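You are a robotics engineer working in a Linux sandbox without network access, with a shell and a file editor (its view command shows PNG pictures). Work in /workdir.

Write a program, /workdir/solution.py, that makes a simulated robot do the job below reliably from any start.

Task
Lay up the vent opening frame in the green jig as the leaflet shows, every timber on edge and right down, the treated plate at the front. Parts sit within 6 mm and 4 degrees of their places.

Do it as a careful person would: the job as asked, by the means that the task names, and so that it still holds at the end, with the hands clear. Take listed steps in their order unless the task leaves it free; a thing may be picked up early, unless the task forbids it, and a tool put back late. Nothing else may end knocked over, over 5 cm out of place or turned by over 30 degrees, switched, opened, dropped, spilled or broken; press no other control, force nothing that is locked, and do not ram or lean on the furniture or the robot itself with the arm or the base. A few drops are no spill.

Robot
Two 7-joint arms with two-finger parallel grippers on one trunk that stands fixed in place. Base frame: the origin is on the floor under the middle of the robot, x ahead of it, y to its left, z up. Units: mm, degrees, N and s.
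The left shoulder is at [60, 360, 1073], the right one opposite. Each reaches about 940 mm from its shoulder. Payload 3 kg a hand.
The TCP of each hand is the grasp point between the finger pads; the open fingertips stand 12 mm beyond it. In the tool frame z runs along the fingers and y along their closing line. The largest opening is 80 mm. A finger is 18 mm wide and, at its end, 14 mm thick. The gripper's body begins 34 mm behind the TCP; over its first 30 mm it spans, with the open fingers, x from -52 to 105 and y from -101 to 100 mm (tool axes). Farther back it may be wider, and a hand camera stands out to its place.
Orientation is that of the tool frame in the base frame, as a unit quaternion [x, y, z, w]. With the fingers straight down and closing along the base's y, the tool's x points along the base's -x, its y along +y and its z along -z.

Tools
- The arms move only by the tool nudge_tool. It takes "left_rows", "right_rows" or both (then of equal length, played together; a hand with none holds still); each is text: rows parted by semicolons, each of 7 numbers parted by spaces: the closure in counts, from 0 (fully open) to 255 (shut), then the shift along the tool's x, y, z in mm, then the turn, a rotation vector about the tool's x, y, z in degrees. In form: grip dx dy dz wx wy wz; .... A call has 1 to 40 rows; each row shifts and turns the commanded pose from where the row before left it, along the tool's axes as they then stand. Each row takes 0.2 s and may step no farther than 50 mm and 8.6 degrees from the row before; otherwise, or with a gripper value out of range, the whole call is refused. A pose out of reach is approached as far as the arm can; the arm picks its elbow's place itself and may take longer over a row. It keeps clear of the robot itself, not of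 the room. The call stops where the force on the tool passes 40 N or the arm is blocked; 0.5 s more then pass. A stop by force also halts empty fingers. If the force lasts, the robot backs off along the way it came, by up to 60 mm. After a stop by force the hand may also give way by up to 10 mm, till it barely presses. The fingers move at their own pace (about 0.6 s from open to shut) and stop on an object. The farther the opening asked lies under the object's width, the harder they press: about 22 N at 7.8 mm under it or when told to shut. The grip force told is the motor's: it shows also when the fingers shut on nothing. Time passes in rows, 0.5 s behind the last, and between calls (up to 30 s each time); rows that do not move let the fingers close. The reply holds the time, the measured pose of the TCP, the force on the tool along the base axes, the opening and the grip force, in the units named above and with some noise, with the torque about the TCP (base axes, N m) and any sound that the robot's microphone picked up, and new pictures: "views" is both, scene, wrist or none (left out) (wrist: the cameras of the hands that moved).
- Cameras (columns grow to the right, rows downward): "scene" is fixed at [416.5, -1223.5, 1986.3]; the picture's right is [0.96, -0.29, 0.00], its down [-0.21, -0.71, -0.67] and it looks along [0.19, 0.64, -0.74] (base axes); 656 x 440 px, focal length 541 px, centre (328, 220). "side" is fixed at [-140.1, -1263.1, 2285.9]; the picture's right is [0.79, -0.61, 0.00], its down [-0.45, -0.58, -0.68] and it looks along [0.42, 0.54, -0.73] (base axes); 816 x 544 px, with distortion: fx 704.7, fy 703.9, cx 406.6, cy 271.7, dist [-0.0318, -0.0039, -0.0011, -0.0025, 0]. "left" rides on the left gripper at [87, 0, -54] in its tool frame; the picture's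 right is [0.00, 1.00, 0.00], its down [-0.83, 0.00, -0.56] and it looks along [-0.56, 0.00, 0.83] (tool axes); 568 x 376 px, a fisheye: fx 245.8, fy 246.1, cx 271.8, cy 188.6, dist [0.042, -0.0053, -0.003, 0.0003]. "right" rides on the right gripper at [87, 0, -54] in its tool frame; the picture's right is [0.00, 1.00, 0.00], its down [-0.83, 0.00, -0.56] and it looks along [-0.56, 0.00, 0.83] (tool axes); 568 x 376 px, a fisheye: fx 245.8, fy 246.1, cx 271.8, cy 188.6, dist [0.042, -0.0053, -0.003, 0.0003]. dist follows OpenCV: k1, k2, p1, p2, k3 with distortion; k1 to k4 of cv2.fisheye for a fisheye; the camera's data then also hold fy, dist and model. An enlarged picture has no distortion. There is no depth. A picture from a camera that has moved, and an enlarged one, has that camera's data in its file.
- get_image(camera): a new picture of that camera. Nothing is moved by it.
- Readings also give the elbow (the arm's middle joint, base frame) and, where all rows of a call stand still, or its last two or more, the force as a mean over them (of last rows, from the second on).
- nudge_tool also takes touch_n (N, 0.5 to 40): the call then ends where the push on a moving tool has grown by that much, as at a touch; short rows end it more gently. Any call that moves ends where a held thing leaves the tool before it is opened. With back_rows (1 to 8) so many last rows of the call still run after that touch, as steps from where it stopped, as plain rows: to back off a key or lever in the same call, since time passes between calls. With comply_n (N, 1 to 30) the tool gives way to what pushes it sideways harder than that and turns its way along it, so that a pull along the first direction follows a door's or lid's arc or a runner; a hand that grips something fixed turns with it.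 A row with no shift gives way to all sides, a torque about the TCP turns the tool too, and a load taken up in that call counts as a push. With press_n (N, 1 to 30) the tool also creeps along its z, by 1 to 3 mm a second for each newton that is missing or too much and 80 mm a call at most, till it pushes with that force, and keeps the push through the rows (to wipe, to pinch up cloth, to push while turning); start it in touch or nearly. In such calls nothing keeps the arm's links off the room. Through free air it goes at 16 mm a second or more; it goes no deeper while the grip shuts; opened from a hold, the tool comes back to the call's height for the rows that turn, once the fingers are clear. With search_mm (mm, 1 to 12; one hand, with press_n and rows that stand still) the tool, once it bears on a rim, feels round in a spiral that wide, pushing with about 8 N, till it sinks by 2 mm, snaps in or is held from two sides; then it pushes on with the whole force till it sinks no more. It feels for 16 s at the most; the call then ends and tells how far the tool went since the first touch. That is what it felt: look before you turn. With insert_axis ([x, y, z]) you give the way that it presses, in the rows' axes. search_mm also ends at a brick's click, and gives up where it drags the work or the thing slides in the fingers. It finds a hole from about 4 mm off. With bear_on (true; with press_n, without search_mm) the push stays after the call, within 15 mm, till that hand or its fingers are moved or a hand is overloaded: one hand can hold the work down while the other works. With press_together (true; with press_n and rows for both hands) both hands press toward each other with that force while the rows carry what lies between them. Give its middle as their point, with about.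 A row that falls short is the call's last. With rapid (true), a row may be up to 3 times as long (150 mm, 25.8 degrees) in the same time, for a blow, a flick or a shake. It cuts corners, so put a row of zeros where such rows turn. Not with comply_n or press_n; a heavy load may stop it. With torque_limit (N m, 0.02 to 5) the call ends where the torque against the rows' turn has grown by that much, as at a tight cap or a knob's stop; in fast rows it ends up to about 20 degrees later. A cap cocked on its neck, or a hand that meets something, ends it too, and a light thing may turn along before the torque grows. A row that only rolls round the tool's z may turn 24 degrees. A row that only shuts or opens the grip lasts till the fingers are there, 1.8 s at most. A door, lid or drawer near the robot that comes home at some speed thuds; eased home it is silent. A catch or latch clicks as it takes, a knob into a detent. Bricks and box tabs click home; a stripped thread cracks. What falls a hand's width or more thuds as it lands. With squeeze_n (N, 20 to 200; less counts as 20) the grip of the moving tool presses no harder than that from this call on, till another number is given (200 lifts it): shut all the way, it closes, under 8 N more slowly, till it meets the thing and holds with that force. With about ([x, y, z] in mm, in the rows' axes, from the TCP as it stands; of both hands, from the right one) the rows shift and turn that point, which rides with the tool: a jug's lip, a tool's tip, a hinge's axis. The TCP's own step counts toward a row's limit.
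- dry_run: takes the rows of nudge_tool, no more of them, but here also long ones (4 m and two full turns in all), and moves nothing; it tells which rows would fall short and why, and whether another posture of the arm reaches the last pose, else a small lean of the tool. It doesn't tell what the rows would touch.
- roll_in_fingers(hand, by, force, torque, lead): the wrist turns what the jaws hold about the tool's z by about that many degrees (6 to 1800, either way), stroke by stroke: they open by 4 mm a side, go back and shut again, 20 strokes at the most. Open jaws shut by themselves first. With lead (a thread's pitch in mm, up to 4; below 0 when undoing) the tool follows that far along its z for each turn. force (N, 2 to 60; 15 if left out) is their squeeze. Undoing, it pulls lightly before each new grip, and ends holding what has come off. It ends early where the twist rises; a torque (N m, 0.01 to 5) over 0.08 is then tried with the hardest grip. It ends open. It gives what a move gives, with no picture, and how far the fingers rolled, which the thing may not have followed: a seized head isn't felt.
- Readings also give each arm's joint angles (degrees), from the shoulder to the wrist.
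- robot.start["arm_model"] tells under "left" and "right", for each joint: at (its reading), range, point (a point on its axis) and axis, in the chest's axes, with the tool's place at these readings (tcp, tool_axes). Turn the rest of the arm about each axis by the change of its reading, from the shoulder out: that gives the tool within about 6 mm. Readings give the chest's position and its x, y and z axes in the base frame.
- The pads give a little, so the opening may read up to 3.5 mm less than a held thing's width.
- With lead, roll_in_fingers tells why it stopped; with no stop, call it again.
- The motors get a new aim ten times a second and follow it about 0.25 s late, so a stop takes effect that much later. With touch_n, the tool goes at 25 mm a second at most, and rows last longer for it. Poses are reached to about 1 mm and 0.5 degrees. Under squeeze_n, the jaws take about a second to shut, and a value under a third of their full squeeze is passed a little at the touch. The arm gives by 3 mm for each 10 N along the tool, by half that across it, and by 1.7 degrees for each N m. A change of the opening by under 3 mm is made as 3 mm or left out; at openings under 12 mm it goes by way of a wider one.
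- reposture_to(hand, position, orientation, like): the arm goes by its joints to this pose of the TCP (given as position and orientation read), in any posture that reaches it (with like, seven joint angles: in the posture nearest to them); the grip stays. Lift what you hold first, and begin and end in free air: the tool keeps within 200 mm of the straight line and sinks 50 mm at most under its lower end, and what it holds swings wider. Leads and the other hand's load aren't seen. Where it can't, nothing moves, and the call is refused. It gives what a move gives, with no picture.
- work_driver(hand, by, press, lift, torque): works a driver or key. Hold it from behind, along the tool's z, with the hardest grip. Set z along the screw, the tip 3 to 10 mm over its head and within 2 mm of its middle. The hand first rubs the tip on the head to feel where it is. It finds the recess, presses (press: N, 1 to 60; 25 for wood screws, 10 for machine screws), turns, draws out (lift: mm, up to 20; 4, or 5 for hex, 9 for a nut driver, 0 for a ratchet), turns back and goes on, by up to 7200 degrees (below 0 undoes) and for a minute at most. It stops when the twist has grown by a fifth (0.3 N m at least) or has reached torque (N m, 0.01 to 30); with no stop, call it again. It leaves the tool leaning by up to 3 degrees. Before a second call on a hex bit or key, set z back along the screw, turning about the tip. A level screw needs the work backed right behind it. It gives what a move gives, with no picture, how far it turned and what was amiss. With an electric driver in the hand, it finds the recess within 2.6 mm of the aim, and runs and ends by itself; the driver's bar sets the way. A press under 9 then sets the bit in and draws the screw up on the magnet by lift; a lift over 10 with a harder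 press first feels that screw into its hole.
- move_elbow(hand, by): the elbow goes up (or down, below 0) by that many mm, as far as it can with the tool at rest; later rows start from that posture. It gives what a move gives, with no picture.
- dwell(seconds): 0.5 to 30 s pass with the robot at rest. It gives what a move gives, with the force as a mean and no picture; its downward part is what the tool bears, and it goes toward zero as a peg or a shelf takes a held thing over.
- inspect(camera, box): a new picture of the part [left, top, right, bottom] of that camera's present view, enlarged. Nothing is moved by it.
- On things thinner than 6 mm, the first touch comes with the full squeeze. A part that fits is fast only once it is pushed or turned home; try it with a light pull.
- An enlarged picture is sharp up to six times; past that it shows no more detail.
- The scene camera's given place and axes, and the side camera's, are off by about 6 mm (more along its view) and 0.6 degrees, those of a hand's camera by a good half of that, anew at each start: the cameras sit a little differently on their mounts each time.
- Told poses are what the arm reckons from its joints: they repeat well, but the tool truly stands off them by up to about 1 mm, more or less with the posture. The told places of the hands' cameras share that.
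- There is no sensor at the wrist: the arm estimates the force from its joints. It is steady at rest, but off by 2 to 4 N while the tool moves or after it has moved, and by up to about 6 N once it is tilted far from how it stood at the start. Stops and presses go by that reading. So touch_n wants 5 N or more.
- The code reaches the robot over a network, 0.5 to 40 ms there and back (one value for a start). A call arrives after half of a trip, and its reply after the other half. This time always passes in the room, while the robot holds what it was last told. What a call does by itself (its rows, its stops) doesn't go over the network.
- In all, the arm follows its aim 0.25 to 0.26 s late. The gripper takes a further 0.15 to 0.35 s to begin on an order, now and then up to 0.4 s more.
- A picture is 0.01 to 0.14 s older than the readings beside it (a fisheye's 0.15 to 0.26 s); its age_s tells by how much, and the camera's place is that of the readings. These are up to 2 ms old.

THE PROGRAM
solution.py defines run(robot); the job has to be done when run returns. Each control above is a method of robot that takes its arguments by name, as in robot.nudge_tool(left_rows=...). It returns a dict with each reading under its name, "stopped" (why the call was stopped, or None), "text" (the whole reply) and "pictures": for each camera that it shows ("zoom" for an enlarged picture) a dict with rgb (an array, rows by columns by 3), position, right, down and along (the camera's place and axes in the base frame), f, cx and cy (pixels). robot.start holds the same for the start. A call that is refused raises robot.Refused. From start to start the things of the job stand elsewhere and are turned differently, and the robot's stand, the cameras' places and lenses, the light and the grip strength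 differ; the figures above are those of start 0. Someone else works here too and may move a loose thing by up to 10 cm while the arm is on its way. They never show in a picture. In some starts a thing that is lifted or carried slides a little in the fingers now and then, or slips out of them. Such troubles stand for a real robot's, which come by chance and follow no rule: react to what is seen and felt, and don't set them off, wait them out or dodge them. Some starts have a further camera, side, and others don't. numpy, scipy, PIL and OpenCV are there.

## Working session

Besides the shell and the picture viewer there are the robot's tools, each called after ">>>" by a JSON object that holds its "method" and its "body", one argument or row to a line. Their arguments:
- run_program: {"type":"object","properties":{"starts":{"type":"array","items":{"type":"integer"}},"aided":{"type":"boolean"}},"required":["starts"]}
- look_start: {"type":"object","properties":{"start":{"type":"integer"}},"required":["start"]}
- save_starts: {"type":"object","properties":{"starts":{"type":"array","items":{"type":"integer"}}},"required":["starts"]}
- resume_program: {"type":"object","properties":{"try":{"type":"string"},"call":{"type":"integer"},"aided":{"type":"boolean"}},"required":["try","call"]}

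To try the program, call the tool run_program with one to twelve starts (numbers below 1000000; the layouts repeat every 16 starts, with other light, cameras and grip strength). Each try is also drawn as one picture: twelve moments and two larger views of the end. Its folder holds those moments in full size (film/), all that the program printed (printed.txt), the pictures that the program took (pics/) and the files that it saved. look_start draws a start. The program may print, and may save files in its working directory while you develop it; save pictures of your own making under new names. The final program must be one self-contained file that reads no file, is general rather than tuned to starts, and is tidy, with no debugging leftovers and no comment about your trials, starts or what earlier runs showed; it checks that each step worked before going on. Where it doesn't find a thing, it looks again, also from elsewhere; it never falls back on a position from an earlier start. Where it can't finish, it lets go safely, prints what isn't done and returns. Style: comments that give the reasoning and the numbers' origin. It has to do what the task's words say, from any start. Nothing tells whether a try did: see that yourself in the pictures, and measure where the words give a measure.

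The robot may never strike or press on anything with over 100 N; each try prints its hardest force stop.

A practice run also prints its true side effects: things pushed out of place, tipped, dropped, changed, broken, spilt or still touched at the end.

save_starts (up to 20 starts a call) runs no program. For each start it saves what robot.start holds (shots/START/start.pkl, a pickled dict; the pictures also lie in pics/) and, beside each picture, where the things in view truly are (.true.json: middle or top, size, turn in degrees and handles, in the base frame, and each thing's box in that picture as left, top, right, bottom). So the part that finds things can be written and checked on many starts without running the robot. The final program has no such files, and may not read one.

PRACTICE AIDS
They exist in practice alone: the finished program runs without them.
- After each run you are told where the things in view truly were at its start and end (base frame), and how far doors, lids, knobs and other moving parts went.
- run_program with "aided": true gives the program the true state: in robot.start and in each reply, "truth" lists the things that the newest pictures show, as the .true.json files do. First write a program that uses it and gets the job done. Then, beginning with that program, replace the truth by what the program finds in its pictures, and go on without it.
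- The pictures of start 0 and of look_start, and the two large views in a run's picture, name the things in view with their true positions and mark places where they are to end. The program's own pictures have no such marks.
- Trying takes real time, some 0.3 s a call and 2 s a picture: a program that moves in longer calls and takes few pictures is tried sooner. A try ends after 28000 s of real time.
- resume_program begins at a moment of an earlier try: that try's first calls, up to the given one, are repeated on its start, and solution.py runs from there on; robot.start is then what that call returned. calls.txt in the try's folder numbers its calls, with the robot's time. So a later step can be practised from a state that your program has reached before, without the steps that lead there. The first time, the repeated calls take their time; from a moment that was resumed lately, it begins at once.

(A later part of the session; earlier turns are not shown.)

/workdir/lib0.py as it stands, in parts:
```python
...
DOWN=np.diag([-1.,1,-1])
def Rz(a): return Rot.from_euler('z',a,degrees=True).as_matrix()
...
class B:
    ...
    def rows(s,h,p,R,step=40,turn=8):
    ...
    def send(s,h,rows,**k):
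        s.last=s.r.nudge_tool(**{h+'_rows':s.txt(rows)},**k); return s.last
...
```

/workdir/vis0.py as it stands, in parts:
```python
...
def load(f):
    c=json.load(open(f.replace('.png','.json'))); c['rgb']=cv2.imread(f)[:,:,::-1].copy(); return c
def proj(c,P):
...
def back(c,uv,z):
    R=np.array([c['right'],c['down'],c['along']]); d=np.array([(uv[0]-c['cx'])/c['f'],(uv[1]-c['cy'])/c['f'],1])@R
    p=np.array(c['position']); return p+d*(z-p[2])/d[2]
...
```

View /workdir/tmp/a.jpg

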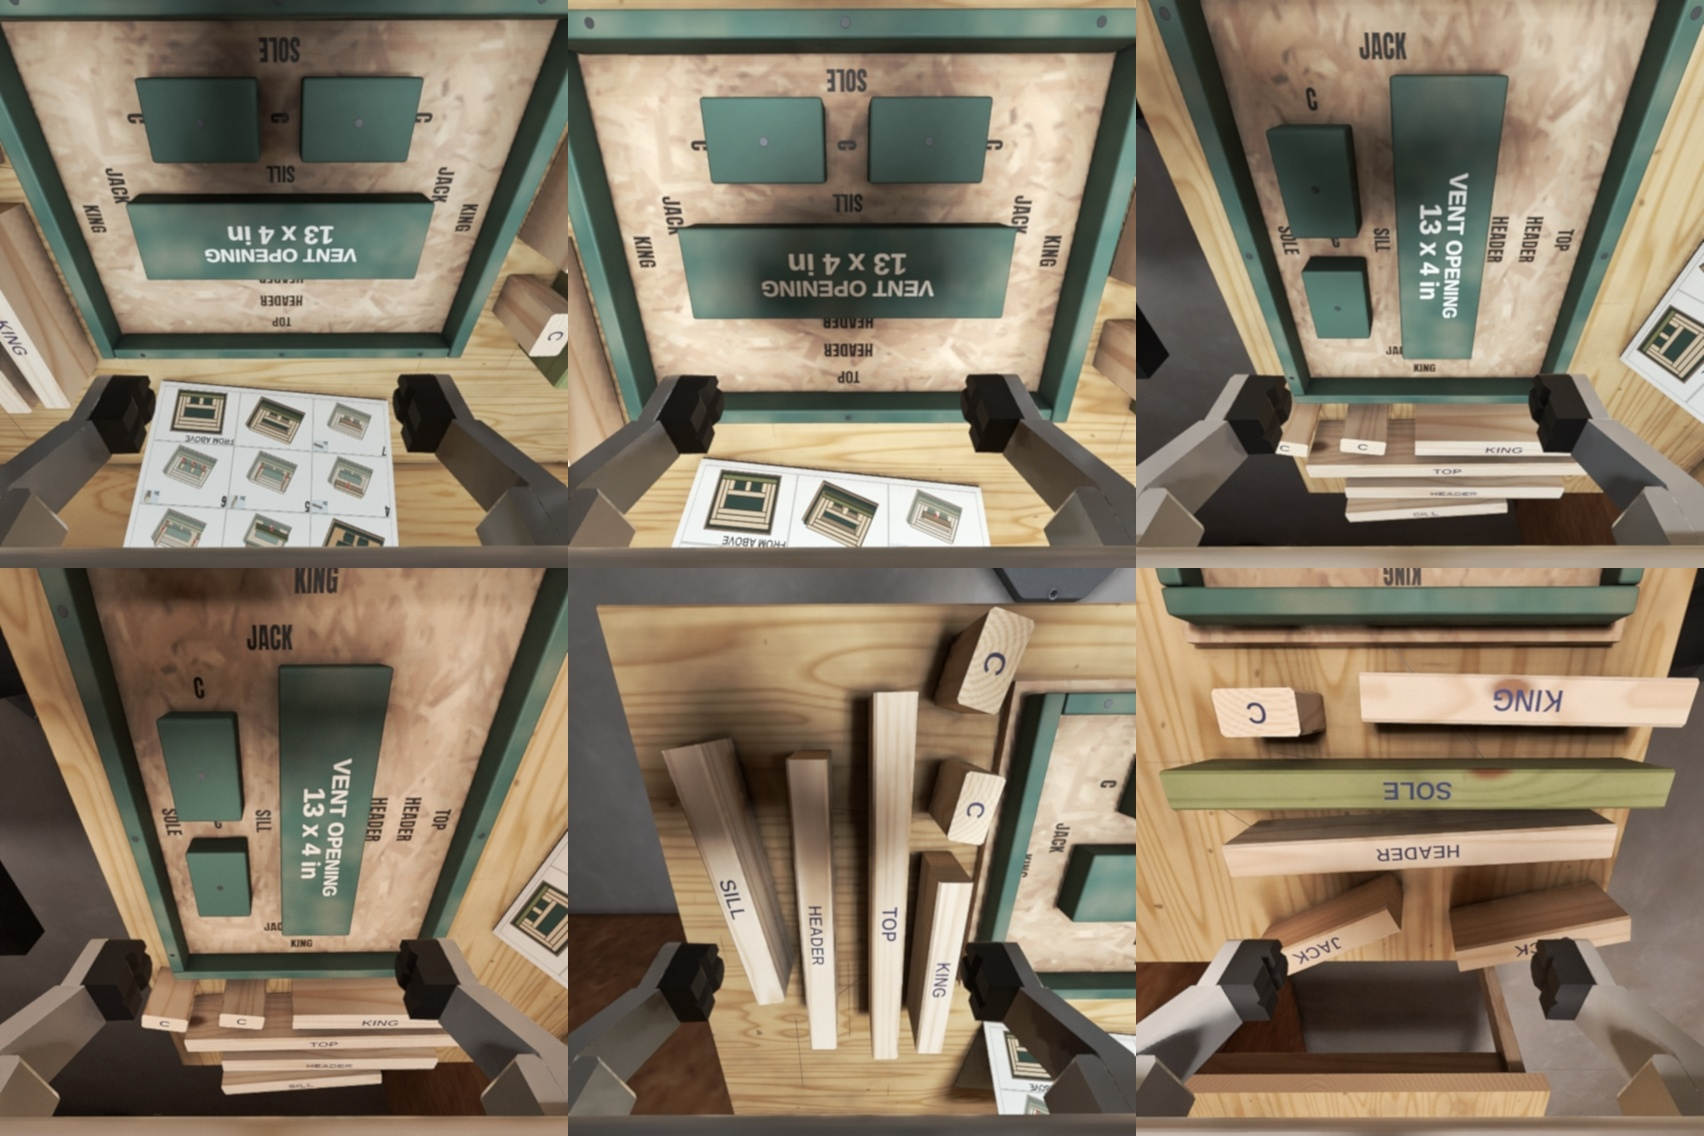

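```bash
cd /workdir; cat > ba.py <<'E'
import numpy as np, cv2, pickle, sys
from scipy.spatial.transform import Rotation as Rot
from scipy.optimize import least_squares
from vis0 import proj
names=['floor','top','ix0','ix1','iy','ox0','ox1','oy','vx0','vx1','vy','sx0','sx1','sy0','sy1','r']
g0=dict(floor=812,top=857,ix0=-184,ix1=184,iy=244,ox0=-204,ox1=204,oy=264,vx0=-32,vx1=66,vy=163,sx0=-143,sx1=-75,sy0=21,sy1=123,r=1.5)
def boxes(g):
    z=(g['floor'],g['top'])
    return np.array([[(g['ox0'],g['ix0']),(-g['iy'],g['iy']),z],[(g['ix1'],g['ox1']),(-g['iy'],g['iy']),z],
     [(g['ox0'],g['ox1']),(g['iy'],g['oy']),z],[(g['ox0'],g['ox1']),(-g['oy'],-g['iy']),z],
     [(g['vx0'],g['vx1']),(-g['vy'],g['vy']),z],[(g['sx0'],g['sx1']),(g['sy0'],g['sy1']),z],[(g['sx0'],g['sx1']),(-g['sy1'],-g['sy0']),z]],float)
S=[]
B=boxes(g0)
for b in range(7):
  for ax in (0,1):
    L=B[b,ax,1]-B[b,ax,0]
    if L<30: continue
    for t in np.linspace(8/L,1-8/L,int(L/8)):
      for s in (0,1):
        for u in (0,1):
          if u==0 and (b,s) in ((0,0),(1,1),(2,1),(3,0)): continue
          S.append((b,ax,t,s,u))
S=np.array(S); bi,ax,tt,ss,uu=S[:,0].astype(int),S[:,1].astype(int),S[:,2],S[:,3].astype(int),S[:,4].astype(int); I=np.arange(len(S))
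D=np.eye(3)[ax]; N1=np.eye(3)[1-ax]*(2*ss-1)[:,None]; N2=np.array([0,0,1.])
def pts(g,C):
    B=boxes(g); P=np.zeros((len(S),3))
    P[I,ax]=B[bi,ax,0]*(1-tt)+B[bi,ax,1]*tt; P[I,1-ax]=B[bi,1-ax,ss]; P[:,2]=B[bi,2,uu]
    v=C-P; side=(v*N1).sum(1)>0
    n=np.cross(v,D); n/=np.linalg.norm(n,axis=1)[:,None]; n*=np.sign((n*(N1+N2)).sum(1))[:,None]
    off=g['r']*(n-N1-N2)
    P=P+np.where(((uu==1)&~side)[:,None],off,0)
    ang=(v*N1).sum(1)/v[:,2]
    return P,np.where(uu==1,ang<-0.0,ang>0.08)
def hidden(P,C,B):
    d=C-P; h=np.zeros(len(P),bool)
    for k,b in enumerate(B):
        t0=(b[:,0]-2-P)/d; t1=(b[:,1]+2-P)/d
        h|=(np.minimum(t0,t1).max(1).clip(0)<np.maximum(t0,t1).min(1))&(bi!=k)
    return h
def corr(c,e):
    R=np.array([c['right'],c['down'],c['along']]); c=dict(c)
    c['position']=c['position']+R.T@e[:3]; R=Rot.from_rotvec(e[3:]/300).as_matrix().T@R
    c['right'],c['down'],c['along']=R; return c
def fit(run,h,ids,free,kind='z',show=False):
    V=[]
    for i in ids:
        r=pickle.load(open(f'{run}/{i}{kind}.pkl','rb')); c=list(r['pictures'].values())[0]
        rf=pickle.load(open(f'{run}/{i}f.pkl','rb')); p=np.array(rf[h+'_position']); R=Rot.from_quat(rf[h+'_orientation']).as_matrix()
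        m=np.ones(c['rgb'].shape[:2],np.uint8)
        for s in(-1,1):
            q=np.array([[x,s*y,z] for x in(-13,14) for y,z in((37,14),(58,14),(37,-10),(42,-45),(75,-45))])
            cv2.fillConvexPoly(m,cv2.convexHull(proj(c,q@R.T+p).astype(np.int32)),0)
        m[int(m.shape[0]*.9):]=0; m=cv2.erode(m,np.ones((9,9)),borderValue=0)
        c['mask']=m; c['img']=(c['rgb']/255.).astype(np.float32)**GAM; V.append(c)
    def unpack(x):
        g=dict(g0); g.update(zip(free,x[9:9+len(free)])); g['ix0']=-g['ix1']; return g
    def model(x,k):
        c=corr(V[k],x[3:9]); Rj=Rot.from_euler('z',x[2]/300).as_matrix(); o=np.array([x[0],x[1],0]); g=unpack(x)
        C=(c['position']-o)@Rj; P,ok=pts(g,C); return c,P,ok,C,Rj,o,g
    x=np.array([700,-150,0,0,0,0,0,0,0]+[g0[k] for k in free]+[0],float)
    for w in (10,6,3,2,2):
        obs=[]
        for k in range(len(V)):
            c,P,ok,C,Rj,o,g=model(x,k); ok&=~hidden(P,C,boxes(g))
            uv=proj(c,P@Rj.T+o); t=proj(c,(P+D)@Rj.T+o)-uv; t/=np.linalg.norm(t,axis=1)[:,None]; n=t[:,::-1]*[1,-1]
            n*=np.sign((n*(proj(c,(P+N1)@Rj.T+o)-uv)).sum(1))[:,None]
            ok&=cv2.remap(c['mask'],uv[:,:1].astype('f'),uv[:,1:].astype('f'),0)[:,0]>0
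            s=np.arange(-w-1,w+1.01,.25); pr=0
            for a in(-2,-1,0,1,2):
                q=(uv[:,None]+n[:,None]*s[None,:,None]+a*t[:,None]).astype('f'); pr=pr+cv2.remap(c['img'],q[...,0],q[...,1],cv2.INTER_CUBIC)
            pr=pr[...,0]; gr=pr[:,6:]-pr[:,:-6]; j=gr[:,1:-1].argmax(1)+1
            a,b,cc=gr[I,j-1],gr[I,j],gr[I,j+1]; d=s[j+3]+.25*np.clip(.5*(a-cc)/(a-2*b+cc-1e-9),-1,1)
            ok&=(b>0.15)&(b>=a)&(b>=cc); obs.append((ok,(uv+n*d[:,None])[ok],n[ok]))
        def res(x,split=False):
            out=[]
            for k,(ok,q,n) in enumerate(obs):
                c,P,_,C,Rj,o,g=model(x,k); out.append(((proj(c,P[ok]@Rj.T+o)-q)*n).sum(1)+x[-1])
            return out if split else np.concatenate(out)
        x=least_squares(res,x,loss='cauchy',f_scale=w/4).x
    print(run,h,kind,'jig',x[:2].round(2),np.degrees(x[2]/300).round(3),'cam',x[3:6].round(2),np.degrees(x[6:9]/300).round(2),'bias',x[-1].round(2),'rms',[float(np.median(abs(r)).round(2)) for r in res(x,1)])
    if free: print('   ',{k:float(v.round(1)) for k,v in zip(free,x[9:])})
GAM=1
if __name__=='__main__':
  for run in('runs/004_start4','runs/004_start7'):
    free=[n for n in names if n!='ix0']
    fit(run,'right',[f'R{i}' for i in range(7)],free)
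    fit(run,'left',[f'L{i}' for i in range(7)],free)
E
time python3 ba.py
```

```text
runs/004_start4 right z jig [ 710.72 -150.29] 0.115 cam [-3.12 -4.82  6.06] [-0.13  0.08  0.19] bias 0.17 rms [0.15, 0.27, 0.14, 0.28, 0.22, 0.14, 0.22]
    {'floor': 813.5, 'top': 849.3, 'ix1': 181.8, 'iy': 241.5, 'ox0': -211.0, 'ox1': 201.6, 'oy': 261.8, 'vx0': -31.8, 'vx1': 63.6, 'vy': 162.4, 'sx0': -151.6, 'sx1': -72.2, 'sy0': 20.1, 'sy1': 123.3, 'r': 3.3}
runs/004_start4 left z jig [ 711.66 -151.36] -0.039 cam [-0.9  -1.59 -4.56] [-0.1   0.03  0.21] bias -0.07 rms [0.23, 0.24, 0.15, 0.2, 0.13, 0.62, 0.18]
    {'floor': 819.6, 'top': 858.6, 'ix1': 183.2, 'iy': 243.4, 'ox0': -215.7, 'ox1': 203.2, 'oy': 263.5, 'vx0': -32.3, 'vx1': 64.4, 'vy': 163.9, 'sx0': -154.4, 'sx1': -72.5, 'sy0': 20.0, 'sy1': 124.6, 'r': 7.0}
runs/004_start7 right z jig [ 711.04 -148.53] -0.04 cam [ 3.79  0.98 -0.96] [-0.18  0.01  0.1 ] bias -0.39 rms [0.16, 0.16, 0.2, 0.22, 0.16, 0.17, 0.17]
    {'floor': 819.4, 'top': 856.2, 'ix1': 182.2, 'iy': 242.1, 'ox0': -214.8, 'ox1': 203.0, 'oy': 263.2, 'vx0': -32.3, 'vx1': 64.5, 'vy': 163.6, 'sx0': -142.4, 'sx1': -71.9, 'sy0': 19.8, 'sy1': 124.4, 'r': 4.3}
runs/004_start7 left z jig [ 709.61 -149.39] -0.007 cam [3.45 2.88 1.42] [-0.26  0.12 -0.05] bias -0.08 rms [0.16, 0.16, 0.15, 0.3, 0.19, 0.73, 0.3]
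    {'floor': 820.5, 'top': 858.3, 'ix1': 181.9, 'iy': 241.9, 'ox0': -201.8, 'ox1': 202.0, 'oy': 261.9, 'vx0': -31.8, 'vx1': 64.3, 'vy': 163.1, 'sx0': -141.8, 'sx1': -71.8, 'sy0': 20.0, 'sy1': 123.9, 'r': 6.5}/workdir/ba.py:37: RuntimeWarning: divide by zero encountered in divide
  t0=(b[:,0]-2-P)/d; t1=(b[:,1]+2-P)/d

real	0m9.906s
user	0m17.601s
sys	0m0.169s
```

```bash
cd /workdir; sed -i 's/^g0=.*/g0=dict(floor=818,top=857,ix0=-182,ix1=182,iy=242,ox0=-202,ox1=202,oy=262,vx0=-32,vx1=64,vy=163,sx0=-142,sx1=-72,sy0=20,sy1=124,r=2)/; s/x=np.array(\[700,/x=np.array([710,/' ba.py; cat > ba2.py <<'E'
import ba,warnings; warnings.simplefilter('ignore')
from ba import *
for G in (1,2.2):
  ba.GAM=G
  for run in('runs/004_start4','runs/004_start7'):
    free=[n for n in names if n not in('ix0','top')]
    fit(run,'right',[f'R{i}' for i in range(7)],free)
    fit(run,'left',[f'L{i}' for i in (0,1,2,3,4,6)],free)
E
python3 ba2.py; python3 -c "
import cv2,numpy as np
a=cv2.imread('runs/003_start4/pics/019_zoom.png')[150:440,60:460]
cv2.imwrite('tmp/a.jpg',cv2.resize(a,None,fx=2.5,fy=2.5,interpolation=cv2.INTER_CUBIC))"
```

```text
runs/004_start4 right z jig [ 710.69 -150.38] 0.152 cam [-3.12 -4.67  4.61] [-0.22  0.09  0.15] bias -0.16 rms [0.23, 0.36, 0.14, 0.23, 0.35, 0.18, 0.24]
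    {'floor': 815.0, 'ix1': 181.5, 'iy': 241.1, 'ox0': -202.2, 'ox1': 202.4, 'oy': 262.4, 'vx0': -32.3, 'vx1': 64.6, 'vy': 163.3, 'sx0': -142.4, 'sx1': -71.6, 'sy0': 19.3, 'sy1': 124.2, 'r': 13.5}
runs/004_start4 left z jig [ 711.83 -151.17] 0.077 cam [-0.9  -1.48 -3.91] [-0.04  0.08  0.1 ] bias 0.09 rms [0.16, 0.18, 0.13, 0.18, 0.16, 0.14]
    {'floor': 819.4, 'ix1': 183.1, 'iy': 243.3, 'ox0': -203.1, 'ox1': 203.1, 'oy': 263.3, 'vx0': -32.2, 'vx1': 64.3, 'vy': 163.8, 'sx0': -142.8, 'sx1': -72.5, 'sy0': 20.1, 'sy1': 124.5, 'r': 5.7}
runs/004_start7 right z jig [ 711.01 -148.55] -0.028 cam [ 3.85  0.91 -1.05] [-0.19 -0.    0.09] bias -0.37 rms [0.16, 0.15, 0.16, 0.22, 0.16, 0.16, 0.15]
    {'floor': 819.4, 'ix1': 182.3, 'iy': 242.2, 'ox0': -202.7, 'ox1': 203.1, 'oy': 263.3, 'vx0': -32.3, 'vx1': 64.6, 'vy': 163.8, 'sx0': -142.5, 'sx1': -71.9, 'sy0': 19.8, 'sy1': 124.5, 'r': 5.7}
runs/004_start7 left z jig [ 709.84 -149.12] 0.111 cam [3.33 2.67 2.17] [-0.23  0.19 -0.14] bias -0.02 rms [0.15, 0.19, 0.15, 0.25, 0.19, 0.26]
    {'floor': 820.1, 'ix1': 181.7, 'iy': 241.7, 'ox0': -201.7, 'ox1': 202.0, 'oy': 261.6, 'vx0': -31.7, 'vx1': 64.2, 'vy': 162.9, 'sx0': -141.7, 'sx1': -71.8, 'sy0': 19.9, 'sy1': 123.7, 'r': 5.6}
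runs/004_start4 right z jig [ 710.65 -150.35] 0.164 cam [-3.02 -4.3   3.98] [-0.17  0.08  0.12] bias -0.33 rms [0.19, 0.42, 0.17, 0.26, 0.36, 0.18, 0.26]
    {'floor': 813.9, 'ix1': 181.8, 'iy': 241.6, 'ox0': -202.7, 'ox1': 203.0, 'oy': 263.0, 'vx0': -32.6, 'vx1': 65.1, 'vy': 163.8, 'sx0': -142.8, 'sx1': -71.4, 'sy0': 19.0, 'sy1': 124.7, 'r': 13.2}
runs/004_start4 left z jig [ 711.62 -151.14] 0.047 cam [-0.77 -1.04 -4.08] [0.01 0.05 0.12] bias 0.06 rms [0.19, 0.18, 0.12, 0.21, 0.15, 0.16]
    {'floor': 819.1, 'ix1': 182.8, 'iy': 243.2, 'ox0': -203.0, 'ox1': 203.4, 'oy': 263.3, 'vx0': -32.2, 'vx1': 64.6, 'vy': 164.0, 'sx0': -142.7, 'sx1': -72.2, 'sy0': 19.9, 'sy1': 124.6, 'r': 5.2}
runs/004_start7 right z jig [ 711.05 -148.53] -0.024 cam [ 3.91  1.12 -1.05] [-0.15 -0.01  0.08] bias -0.23 rms [0.15, 0.16, 0.18, 0.23, 0.13, 0.21, 0.17]
    {'floor': 818.5, 'ix1': 182.4, 'iy': 242.3, 'ox0': -202.8, 'ox1': 203.1, 'oy': 263.2, 'vx0': -32.4, 'vx1': 64.7, 'vy': 163.8, 'sx0': -142.6, 'sx1': -71.8, 'sy0': 19.6, 'sy1': 124.6, 'r': 5.7}
runs/004_start7 left z jig [ 709.87 -149.19] 0.089 cam [3.35 2.9  1.98] [-0.21  0.18 -0.12] bias 0.11 rms [0.14, 0.16, 0.15, 0.28, 0.19, 0.3]
    {'floor': 819.2, 'ix1': 181.8, 'iy': 241.9, 'ox0': -201.8, 'ox1': 202.0, 'oy': 261.7, 'vx0': -31.9, 'vx1': 64.2, 'vy': 162.9, 'sx0': -141.8, 'sx1': -71.8, 'sy0': 20.0, 'sy1': 123.9, 'r': 5.3}
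```

View /workdir/tmp/a.jpg

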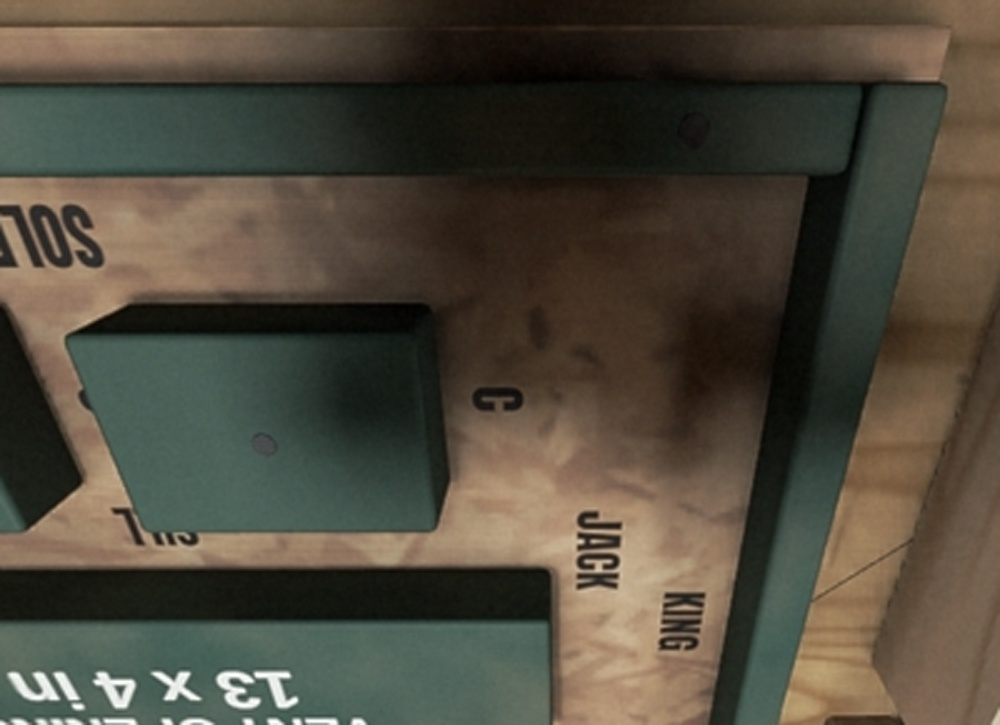

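```bash
cd /workdir
cat lib0.py > solution.py; cat >> solution.py <<'E'
class C(B):
    def __init__(s,robot):
        B.__init__(s,robot); s.cmd={h:B.pose(s,h) for h in('left','right')}
    def pose(s,h): return s.cmd[h]
    def rep(s,h,tag,p=None,R=None):
        if p is None: p,R=s.cmd[h]
        p1,R1=B.pose(s,h); r=s.last
        e=p1-p; w=Rot.from_matrix(R1@R.T).as_rotvec(degrees=True)
        print(tag,np.round(p),'err',np.round(e,1),np.round(w,2),'F',r[h+'_wrist_force'],r[h+'_moment'],r[h+'_gripper_width'],r[h+'_finger_force'],r['clock'],r['stopped'] or '')
        return e,w
    def go(s,h,p,R,step=40,still=0,**k):
        p=np.array(p,float)
        r=s.send(h,s.rows(h,p,R,step)+[[s.grip[h],0,0,0,0,0,0]]*still,**k); s.cmd[h]=(p,R); s.rep(h,'go'); return r
    def servo(s,h,n=4):
        p,R=s.cmd[h]
        e,w=s.rep(h,' s0',p,R)
        for i in range(n):
            pc,Rc=s.cmd[h]; pc=pc-e; Rc=Rot.from_rotvec(-w,degrees=True).as_matrix()@Rc
            s.send(h,s.rows(h,pc,Rc)); s.cmd[h]=(pc,Rc)
            e,w=s.rep(h,' s%d'%(i+1),p,R)
def run(robot):
    b=C(robot); h='right'
    b.go(h,[600,-200,1000],Rz(90)@DOWN)
    for i in range(5):
        b.last=robot.dwell(seconds=1); b.rep(h,' dwell')
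    for i in range(3):
        b.send(h,[[0,0,0,0,0,0,0]]); b.rep(h,' zero')
    b.servo(h)
    b.go(h,[600,-200,980],Rz(90)@DOWN,5)
    b.go(h,[600,-200,960],Rz(90)@DOWN,5)
    b.go(h,[600,-200,950],Rz(90)@DOWN,2)
    b.go(h,[600,-200,940],Rz(90)@DOWN,2)
    for i in range(1,6): b.go(h,[600+.5*i,-200,940],Rz(90)@DOWN,2)
    for i in range(1,6): b.go(h,[602.5,-200,940],Rz(90+.15*i)@DOWN,2)
    b.go(h,[600,-200,1000],Rz(90)@DOWN)
    t=[t for t in robot.start['truth'] if t['name']=='top plate'][0]
    x,y,_=t['centre']; R=Rz(t['yaw'])@DOWN
    b.grip[h]=95
    b.go(h,[x,y,1000],R,views='wrist')
    b.go(h,[x,y,915],R,20); b.servo(h,2)
    b.go(h,[x,y,885],R,5,views='wrist')
    b.grip[h]=255
    b.go(h,[x,y,885],R,5,still=6,views='wrist')
    robot.inspect(camera=h,box=[110,26,434,350])
    def tr():
        print([ (t['centre'],t['yaw'],t['tilt']) for t in b.last['truth'] if t['name']=='top plate'])
    b.go(h,[x,y,905],R,5,still=3,views='wrist'); tr()
    b.go(h,[x,y,1000],R,20,still=3,views='wrist'); tr()
    b.go(h,[548,-150,1000],Rz(90)@DOWN,30,still=3,views='wrist'); tr()
    b.go(h,[548,-150,950],Rz(90)@DOWN,10,still=3,views='wrist'); tr()
    b.servo(h,4)
    robot.inspect(camera=h,box=[110,26,434,350])
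    p,R=b.cmd[h]
    b.go(h,p-[0,0,50],R,2,touch_n=8,views='both'); tr(); print(b.last['text'])
E
```

```text
(no output)
```

>>> {"method": "run_program", "body": {
  "starts": [4,7],
  "aided": true
}}

```text
start 4: the program ran to its end; ended at 57 s after 45 calls; force stops 0; side effects: vf top is still touched; picture: runs/005_start4/film.png
truly, at the start (base frame, mm): treated sole plate middle [814.0, 254.0, 844.0], turned -2.0 degrees; top plate middle [725.0, -544.0, 844.0], turned 1.0 degrees; king stud middle [608.0, 193.0, 844.0], turned 0.0 degrees; king stud middle [820.0, -484.0, 844.0], turned 0.0 degrees; header piece middle [650.0, 337.0, 844.0], turned 0.0 degrees; header piece middle [703.0, -641.0, 844.0], turned -1.0 degrees; jack stud middle [605.0, 450.0, 844.0], turned 16.0 degrees; jack stud middle [860.0, 408.0, 844.0], turned 2.0 degrees; cripple block middle [829.0, 182.0, 844.0], turned 0.0 degrees; cripple block middle [605.0, -476.0, 844.0], turned 2.0 degrees; cripple block middle [513.0, -477.0, 844.0], turned 12.0 degrees; rough sill middle [696.0, -756.0, 844.0], turned 3.0 degrees
truly, at the end (base frame, mm): treated sole plate middle [814.0, 254.0, 844.0], turned -2.0 degrees; top plate middle [549.0, -150.0, 883.0], turned 90.0 degrees; king stud middle [608.0, 193.0, 844.0], turned 0.0 degrees; king stud middle [820.0, -484.0, 844.0], turned 0.0 degrees; header piece middle [650.0, 337.0, 844.0], turned 0.0 degrees; header piece middle [703.0, -641.0, 844.0], turned -1.0 degrees; jack stud middle [605.0, 450.0, 844.0], turned 16.0 degrees; jack stud middle [860.0, 408.0, 844.0], turned 2.0 degrees; cripple block middle [829.0, 182.0, 844.0], turned 0.0 degrees; cripple block middle [605.0, -476.0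, 844.0], turned 2.0 degrees; cripple block middle [513.0, -477.0, 844.0], turned 12.0 degrees; rough sill middle [696.0, -756.0, 844.0], turned 3.0 degrees
0.3, 0.28] 38.0 22.1 40.3 
go [ 725. -544.  905.] err [-0.4 -0.4 -0.8] [-0.11 -0.    0.03] F [-0.1, 1.6, -6.9] [0.0, -0.12, -0.13] 38.0 22.2 42.3 
[([725.0, -544.0, 864.0], 1.0, 0)]
go [ 725. -544. 1000.] err [-0.3 -0.5 -1. ] [-0.11 -0.    0.03] F [0.0, 2.9, -7.7] [-0.21, -0.13, 0.04] 38.0 22.6 44.4 
[([725.0, -544.0, 959.0], 1.0, 0)]
go [ 548. -150. 1000.] err [ 0.4  0.1 -0.4] [0.08 0.24 0.08] F [0.5, -0.8, -5.5] [0.18, -0.13, 0.15] 38.0 21.9 48.8 
[([548.0, -150.0, 954.0], 90.0, 0)]
go [ 548. -150.  950.] err [ 0.3 -0.4 -0.3] [0.08 0.24 0.  ] F [-0.5, -0.9, -7.9] [0.18, -0.05, 0.08] 38.0 22.5 50.9 
[([548.0, -151.0, 904.0], 90.0, 0)]
 s0 [ 548. -150.  950.] err [ 0.3 -0.4 -0.3] [0.08 0.24 0.  ] F [-0.5, -0.9, -7.9] [0.18, -0.05, 0.08] 38.0 22.5 50.9 
 s1 [ 548. -150.  950.] err [ 0.2  0.3 -0.6] [-0.24 -0.24  0.  ] F [-1.1, -1.5, -6.5] [0.31, -0.03, 0.04] 38.0 21.8 51.6 
 s2 [ 548. -150.  950.] err [-0.1  0.1  0.3] [0.16 0.32 0.  ] F [0.0, 1.4, -6.3] [-0.04, 0.04, -0.05] 38.0 22.2 52.4 
 s3 [ 548. -150.  950.] err [-0.2  0.3  0. ] [-0.24 -0.08  0.16] F [0.6, 1.9, -6.0] [-0.06, 0.05, 0.01] 38.0 21.9 53.1 
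 s4 [ 548. -150.  950.] err [-0.3 -0.5 -0.2] [ 0.08 -0.24 -0.49] F [-0.3, 1.9, -7.8] [-0.04, 0.01, 0.1] 38.0 22.3 53.9 
go [ 548. -150.  901.] err [ 0.9  1.  27.7] [ 0.08 -0.08 -0.16] F [0.5, 2.7, -7.4] [0.13, -0.07, 0.1] 38.0 21.6 57.0 stopped in row 13 (right hand): the force on the tool changed by as much as was asked; the commanded pose now lies on the row's line, as far along as the tool got
[([549.0, -150.0, 883.0], 90.0, 1)]
clock: 57.0
left_position: [580.9, 153.4, 1106.6]
left_orientation: [0.0, 1.0, 0.0, 0.0]
left_wrist_force: [-0.2, 0.2, 0.5]
left_moment: [0.07, 0.03, 0.06]
left_gripper_width: 80.0
left_finger_force: 0.0
left_joint angles: [17.4, 0.7, 4.3, 112.3, -0.1, 67.0, 21.7]
left_elbow: [139.9, 328.0, 1388.2]
right_position: [548.7, -149.3, 928.3]
right_orientation: [-0.705, 0.709, 0.0, 0.004]
right_wrist_force: [0.5, 2.7, -7.4]
right_moment: [0.13, -0.07, 0.1]
right_gripper_width: 38.0
right_finger_force: 21.6
right_joint angles: [12.6, 9.0, 10.7, 130.5, -2.3, 40.3, -64.8]
right_elbow: [183.1, -317.0, 1371.9]
right joints allow a turn about the tool's z of: [190.0, -150.0]
chest position: [0.1, 0.1, 1073.0]
chest axes: [[1.0, 0.0, -0.0001], [0.0, 1.0, 0.0], [0.0001, 0.0, 1.0]]
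stopped in row 13 (right hand): the force on the tool changed by as much as was asked; the commanded pose now lies on the row's line, as far along as the tool got

start 7: the program ran to its end; ended at 59 s after 45 calls; force stops 0; side effects: vf top is still touched; picture: runs/005_start7/film.png
truly, at the start (base frame, mm): treated sole plate middle [698.0, 257.0, 844.0], turned 0.0 degrees; top plate middle [751.0, -554.0, 844.0], turned 1.0 degrees; king stud middle [604.0, 180.0, 844.0], turned -1.0 degrees; king stud middle [838.0, -484.0, 844.0], turned -1.0 degrees; header piece middle [698.0, 322.0, 844.0], turned 3.0 degrees; header piece middle [767.0, -639.0, 844.0], turned 0.0 degrees; jack stud middle [549.0, 446.0, 844.0], turned 13.0 degrees; jack stud middle [819.0, 451.0, 844.0], turned 25.0 degrees; cripple block middle [836.0, 189.0, 844.0], turned 1.0 degrees; cripple block middle [614.0, -475.0, 844.0], turned -10.0 degrees; cripple block middle [490.0, -478.0, 844.0], turned -16.0 degrees; rough sill middle [715.0, -729.0, 844.0], turned 8.0 degrees
truly, at the end (base frame, mm): treated sole plate middle [698.0, 257.0, 844.0], turned 0.0 degrees; top plate middle [549.0, -150.0, 863.0], turned 90.0 degrees; king stud middle [604.0, 180.0, 844.0], turned -1.0 degrees; king stud middle [838.0, -484.0, 844.0], turned -1.0 degrees; header piece middle [698.0, 322.0, 844.0], turned 3.0 degrees; header piece middle [767.0, -639.0, 844.0], turned 0.0 degrees; jack stud middle [549.0, 446.0, 844.0], turned 13.0 degrees; jack stud middle [819.0, 451.0, 844.0], turned 25.0 degrees; cripple block middle [836.0, 189.0, 844.0], turned 1.0 degrees; cripple block middle [614.0, -475.0, 844.0], turned -10.0 degrees; cripple block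 middle [490.0, -478.0, 844.0], turned -16.0 degrees; rough sill middle [715.0, -729.0, 844.0], turned 8.0 degrees
, -0.02, 0.03] 37.9 38.8 40.0 
go [ 751. -554.  905.] err [-0.3 -0.3 -0.5] [-0.23 -0.   -0.08] F [-0.8, 1.7, -8.4] [-0.23, -0.06, -0.04] 37.9 38.8 42.0 
[([751.0, -554.0, 864.0], 1.0, 0)]
go [ 751. -554. 1000.] err [-0.5 -0.1 -0.1] [-0.23 -0.   -0.2 ] F [-0.2, -0.5, -8.3] [-0.08, 0.01, 0.01] 37.9 38.5 44.2 
[([751.0, -554.0, 959.0], 1.0, 0)]
go [ 548. -150. 1000.] err [0.5 0.6 0. ] [-0.16  0.    0.16] F [0.5, 1.5, -8.6] [-0.15, 0.1, 0.05] 37.9 38.7 48.5 
[([548.0, -149.0, 959.0], 90.0, 0)]
go [ 548. -150.  950.] err [0.4 0.1 0. ] [-0.16  0.    0.  ] F [-0.7, 0.2, -6.7] [-0.07, -0.07, 0.02] 37.9 39.4 50.7 
[([548.0, -150.0, 909.0], 90.0, 0)]
 s0 [ 548. -150.  950.] err [0.4 0.1 0. ] [-0.16  0.    0.  ] F [-0.7, 0.2, -6.7] [-0.07, -0.07, 0.02] 37.9 39.4 50.7 
 s1 [ 548. -150.  950.] err [0.4 0.1 0. ] [-0.16  0.    0.  ] F [-0.8, 0.2, -6.7] [-0.06, -0.07, 0.03] 37.9 38.8 51.4 
 s2 [ 548. -150.  950.] err [ 0.6 -0.2 -0.4] [0.41 0.24 0.  ] F [-1.3, 2.0, -7.3] [-0.21, -0.04, -0.02] 37.9 39.1 52.1 
 s3 [ 548. -150.  950.] err [-0.8  0.6  0.4] [-0.16  0.    0.  ] F [0.5, 1.4, -8.7] [-0.07, 0.16, -0.08] 37.9 38.7 52.9 
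 s4 [ 548. -150.  950.] err [ 0.7  0.  -0.4] [-0.   -0.16  0.  ] F [-0.7, 0.4, -8.1] [0.04, -0.04, 0.0] 37.9 38.9 53.6 
go [ 547. -151.  900.] err [1.5 0.2 3.1] [-0. -0. -0.] F [0.0, 0.6, -4.8] [0.17, 0.14, 0.05] 37.9 39.1 59.4 stopped in row 25 (right hand): the force on the tool changed by as much as was asked; the commanded pose now lies on the row's line, as far along as the tool got
[([549.0, -150.0, 863.0], 90.0, 0)]
clock: 59.4
left_position: [557.5, 103.8, 1087.8]
left_orientation: [0.0, 1.0, 0.0, 0.0]
left_wrist_force: [0.6, -0.2, -0.8]
left_moment: [0.2, 0.08, -0.17]
left_gripper_width: 80.0
left_finger_force: 0.1
left_joint angles: [22.0, 1.3, 5.3, 114.4, -0.1, 64.3, 27.3]
left_elbow: [139.9, 320.0, 1387.0]
right_position: [548.9, -150.4, 903.1]
right_orientation: [-0.707, 0.707, -0.001, 0.002]
right_wrist_force: [0.0, 0.6, -4.8]
right_moment: [0.17, 0.14, 0.05]
right_gripper_width: 37.9
right_finger_force: 39.1
right_joint angles: [16.1, 11.8, 7.0, 131.1, -2.5, 36.9, -65.0]
right_elbow: [196.1, -309.9, 1365.9]
right joints allow a turn about the tool's z of: [190.0, -150.0]
chest position: [0.0, 0.1, 1072.9]
chest axes: [[1.0, 0.0, -0.0001], [0.0, 1.0, 0.0], [0.0001, 0.0, 1.0]]
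stopped in row 25 (right hand): the force on the tool changed by as much as was asked; the commanded pose now lies on the row's line, as far along as the tool got
```

```bash
cd /workdir; head -32 runs/005_start4/printed.txt | cut -c1-110
```

```text
go [ 600. -200. 1000.] err [ 0.   0.  -0.6] [0.   0.16 0.32] F [0.7, 0.4, 1.9] [-0.04, 0.03, -0.01] 80.0 0.0 3
 dwell [ 600. -200. 1000.] err [ 0.1 -0.3 -0.2] [0.   0.16 0.16] F [0.8, 0.4, 1.9] [-0.05, 0.04, 0.0] 80.0 0.0
 dwell [ 600. -200. 1000.] err [ 0.1 -0.3 -0.3] [0.   0.16 0.16] F [0.9, 0.4, 1.9] [-0.05, 0.04, 0.0] 80.0 0.1
 dwell [ 600. -200. 1000.] err [ 0.1 -0.3 -0.3] [0.   0.16 0.16] F [0.8, 0.5, 1.9] [-0.04, 0.04, -0.01] 80.0 0
 dwell [ 600. -200. 1000.] err [ 0.1 -0.3 -0.3] [0.   0.16 0.16] F [0.8, 0.5, 1.9] [-0.05, 0.04, 0.0] 80.0 0.1
 dwell [ 600. -200. 1000.] err [ 0.1 -0.3 -0.3] [0.   0.16 0.16] F [0.8, 0.4, 1.9] [-0.05, 0.03, -0.01] 80.0 0
 zero [ 600. -200. 1000.] err [ 0.1 -0.3 -0.3] [0.   0.16 0.16] F [0.8, 0.4, 1.9] [-0.03, 0.03, -0.02] 80.0 0.
 zero [ 600. -200. 1000.] err [ 0.1 -0.3 -0.3] [0.   0.16 0.16] F [0.8, 0.4, 1.9] [-0.03, 0.04, 0.0] 80.0 0.0 
 zero [ 600. -200. 1000.] err [ 0.1 -0.3 -0.3] [0.   0.16 0.16] F [0.8, 0.4, 1.9] [-0.03, 0.03, 0.0] 80.0 0.1 
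 s0 [ 600. -200. 1000.] err [ 0.1 -0.3 -0.3] [0.   0.16 0.16] F [0.8, 0.4, 1.9] [-0.03, 0.03, 0.0] 80.0 0.1 12
 s1 [ 600. -200. 1000.] err [ 0.  -0.2  0.5] [0.   0.16 0.16] F [0.4, 0.7, 2.4] [-0.07, 0.01, -0.08] 80.0 0.0 
 s2 [ 600. -200. 1000.] err [ 0.  -0.2 -0.5] [-0.32 -0.32 -0.4 ] F [0.3, 0.2, 1.8] [-0.06, 0.08, -0.01] 80.0 0
 s3 [ 600. -200. 1000.] err [-0.1  1.1 -0.5] [ 0.41 -0.24  0.16] F [0.8, 2.0, 1.2] [-0.22, 0.15, -0.1] 80.0 0.
 s4 [ 600. -200. 1000.] err [-0.1 -0.5  0.6] [0.   0.16 0.08] F [-0.5, 1.2, 1.2] [-0.08, 0.05, -0.11] 80.0 0.2
go [ 600. -200.  980.] err [-0.3  0.  -0.8] [0.   0.16 0.08] F [1.8, 1.0, 1.3] [0.06, 0.15, 0.2] 80.0 0.0 17.3
go [ 600. -200.  960.] err [ 0.1 -0.2 -0.1] [0.   0.16 0.08] F [-1.1, 1.1, -0.9] [0.0, -0.23, 0.1] 80.0 0.2 18
go [ 600. -200.  950.] err [ 0.2 -0.3 -0.9] [0.   0.16 0.08] F [0.1, 0.0, 0.7] [0.09, -0.19, 0.15] 80.0 0.1 20
go [ 600. -200.  940.] err [-0.2 -0.2 -0.8] [0.   0.16 0.08] F [0.1, 1.0, 0.3] [0.03, -0.09, 0.17] 80.0 0.0 21
go [ 600. -200.  940.] err [-0.6 -0.2 -0.4] [0.   0.16 0.08] F [0.1, 1.0, 0.3] [0.03, -0.09, 0.16] 80.0 0.0 22
go [ 601. -200.  940.] err [-0.5 -0.6 -0.3] [0.   0.16 0.08] F [0.1, 0.5, -0.4] [0.04, -0.07, 0.07] 80.0 0.1 2
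go [ 602. -200.  940.] err [ 0.1  0.4 -0.6] [0.   0.16 0.08] F [0.4, 0.0, 0.3] [0.05, -0.04, 0.03] 80.0 0.1 23
go [ 602. -200.  940.] err [-0.5  0.3 -0.7] [0.   0.16 0.08] F [0.4, -0.1, 0.3] [0.06, -0.06, 0.04] 80.0 0.1 2
go [ 602. -200.  940.] err [-0.2 -0.2 -0.5] [0.   0.16 0.08] F [-0.9, -0.1, 0.1] [0.01, -0.2, 0.0] 80.0 0.0 25
go [ 602. -200.  940.] err [-0.3 -0.2 -0.6] [-0.    0.16 -0.07] F [-1.0, -0.1, 0.1] [0.01, -0.2, 0.0] 80.0 0.2
go [ 602. -200.  940.] err [-0.3 -0.2 -0.5] [-0.    0.16 -0.22] F [-1.0, -0.2, 0.1] [0.01, -0.2, 0.0] 80.0 0.1
go [ 602. -200.  940.] err [-0.3 -0.2 -0.5] [-0.    0.16  0.2 ] F [-0.2, 0.0, 0.6] [-0.01, -0.15, 0.03] 80.0 0
go [ 602. -200.  940.] err [-0.3 -0.2 -0.5] [-0.    0.16  0.05] F [-0.2, -0.1, 0.6] [-0.01, -0.17, 0.04] 80.0 
go [ 602. -200.  940.] err [-0.3 -0.2 -0.5] [-0.    0.16 -0.1 ] F [-0.2, -0.1, 0.6] [-0.01, -0.16, 0.04] 80.0 
go [ 600. -200. 1000.] err [ 0.   0.  -1.2] [ 0.16 -0.    0.08] F [1.2, 1.2, -0.9] [-0.12, -0.16, -0.06] 80.0 
go [ 725. -544. 1000.] err [-0.4 -0.5  0.4] [ 0.12 -0.23 -0.2 ] F [1.8, 0.7, 1.0] [0.02, 0.15, -0.05] 49.9 0.0
go [ 725. -544.  915.] err [-0.2 -0.2  0.2] [ 0.   -0.11 -0.08] F [0.2, -0.7, 0.4] [0.17, -0.1, 0.15] 49.9 0.1
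 s0 [ 725. -544.  915.] err [-0.2 -0.2  0.2] [ 0.   -0.11 -0.08] F [0.2, -0.7, 0.4] [0.17, -0.1, 0.15] 49.9 0.
```

```bash
cd /workdir
ls runs/005_start4/pics/*.png | tr '\n' ' '; python3 -c "
from vis0 import *
a=sorted(glob.glob('runs/005_start4/pics/*zoom.png')); b=sorted(glob.glob('runs/005_start4/pics/*right.png'))
cv2.imwrite('tmp/a.jpg',np.vstack([np.hstack([cv2.imread(f) for f in a]),np.hstack([cv2.imread(b[1]),cv2.imread(b[-2])])]))
"
python3 - <<'E'
s=open('solution.py').read()
s=s[:s.index('def run(robot)')]
open('lib1.py','w').write(s)
s+='''
def run(robot):
    b=C(robot); h='right'
    t=[t for t in robot.start['truth'] if t['name']=='top plate'][0]
    x,y,_=t['centre']; R=Rz(t['yaw'])@DOWN
    b.grip[h]=95
    b.go(h,[x,y,1000],R)
    b.go(h,[x,y,880],R,10)
    b.grip[h]=255
    b.go(h,[x,y,880],R,5,still=6)
    b.go(h,[x,y,1000],R,20)
    R=Rz(90)@DOWN
    b.go(h,[548,-150,1000],R,30)
    for dx,dy in [(0,0),(1.5,0),(-1.5,0),(2.2,0),(-2.2,0),(3,0),(-3,0),(4,0),(-4,0),(0,1),(0,-1),(0,1.7),(0,-1.7),(0,2.5),(0,-2.5)]:
        print('OFFSET',dx,dy)
        p=np.array([548+dx,-150+dy,943.])
        b.go(h,p,R,10)
        r=b.go(h,p-[0,0,14],R,2,touch_n=10)
        if r['stopped']: b.cmd[h]=(np.array([p[0],p[1],r[h+'_position'][2]]),R)
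        r=robot.get_image(camera=h); print([ (t['centre'],t['yaw'],t['tilt'],t['foot_top_z']) for t in r['truth'] if t['name']=='top plate'])
        b.go(h,p,R,10)
'''
open('solution.py','w').write(s)
E
```

```text
runs/005_start4/pics/000_left.png runs/005_start4/pics/000_right.png runs/005_start4/pics/000_scene.png runs/005_start4/pics/000_side.png runs/005_start4/pics/034_right.png runs/005_start4/pics/039_right.png runs/005_start4/pics/040_right.png runs/005_start4/pics/042_zoom.png runs/005_start4/pics/043_right.png runs/005_start4/pics/044_right.png runs/005_start4/pics/045_right.png runs/005_start4/pics/047_right.png runs/005_start4/pics/053_zoom.png runs/005_start4/pics/054_right.png runs/005_start4/pics/054_scene.png 
```

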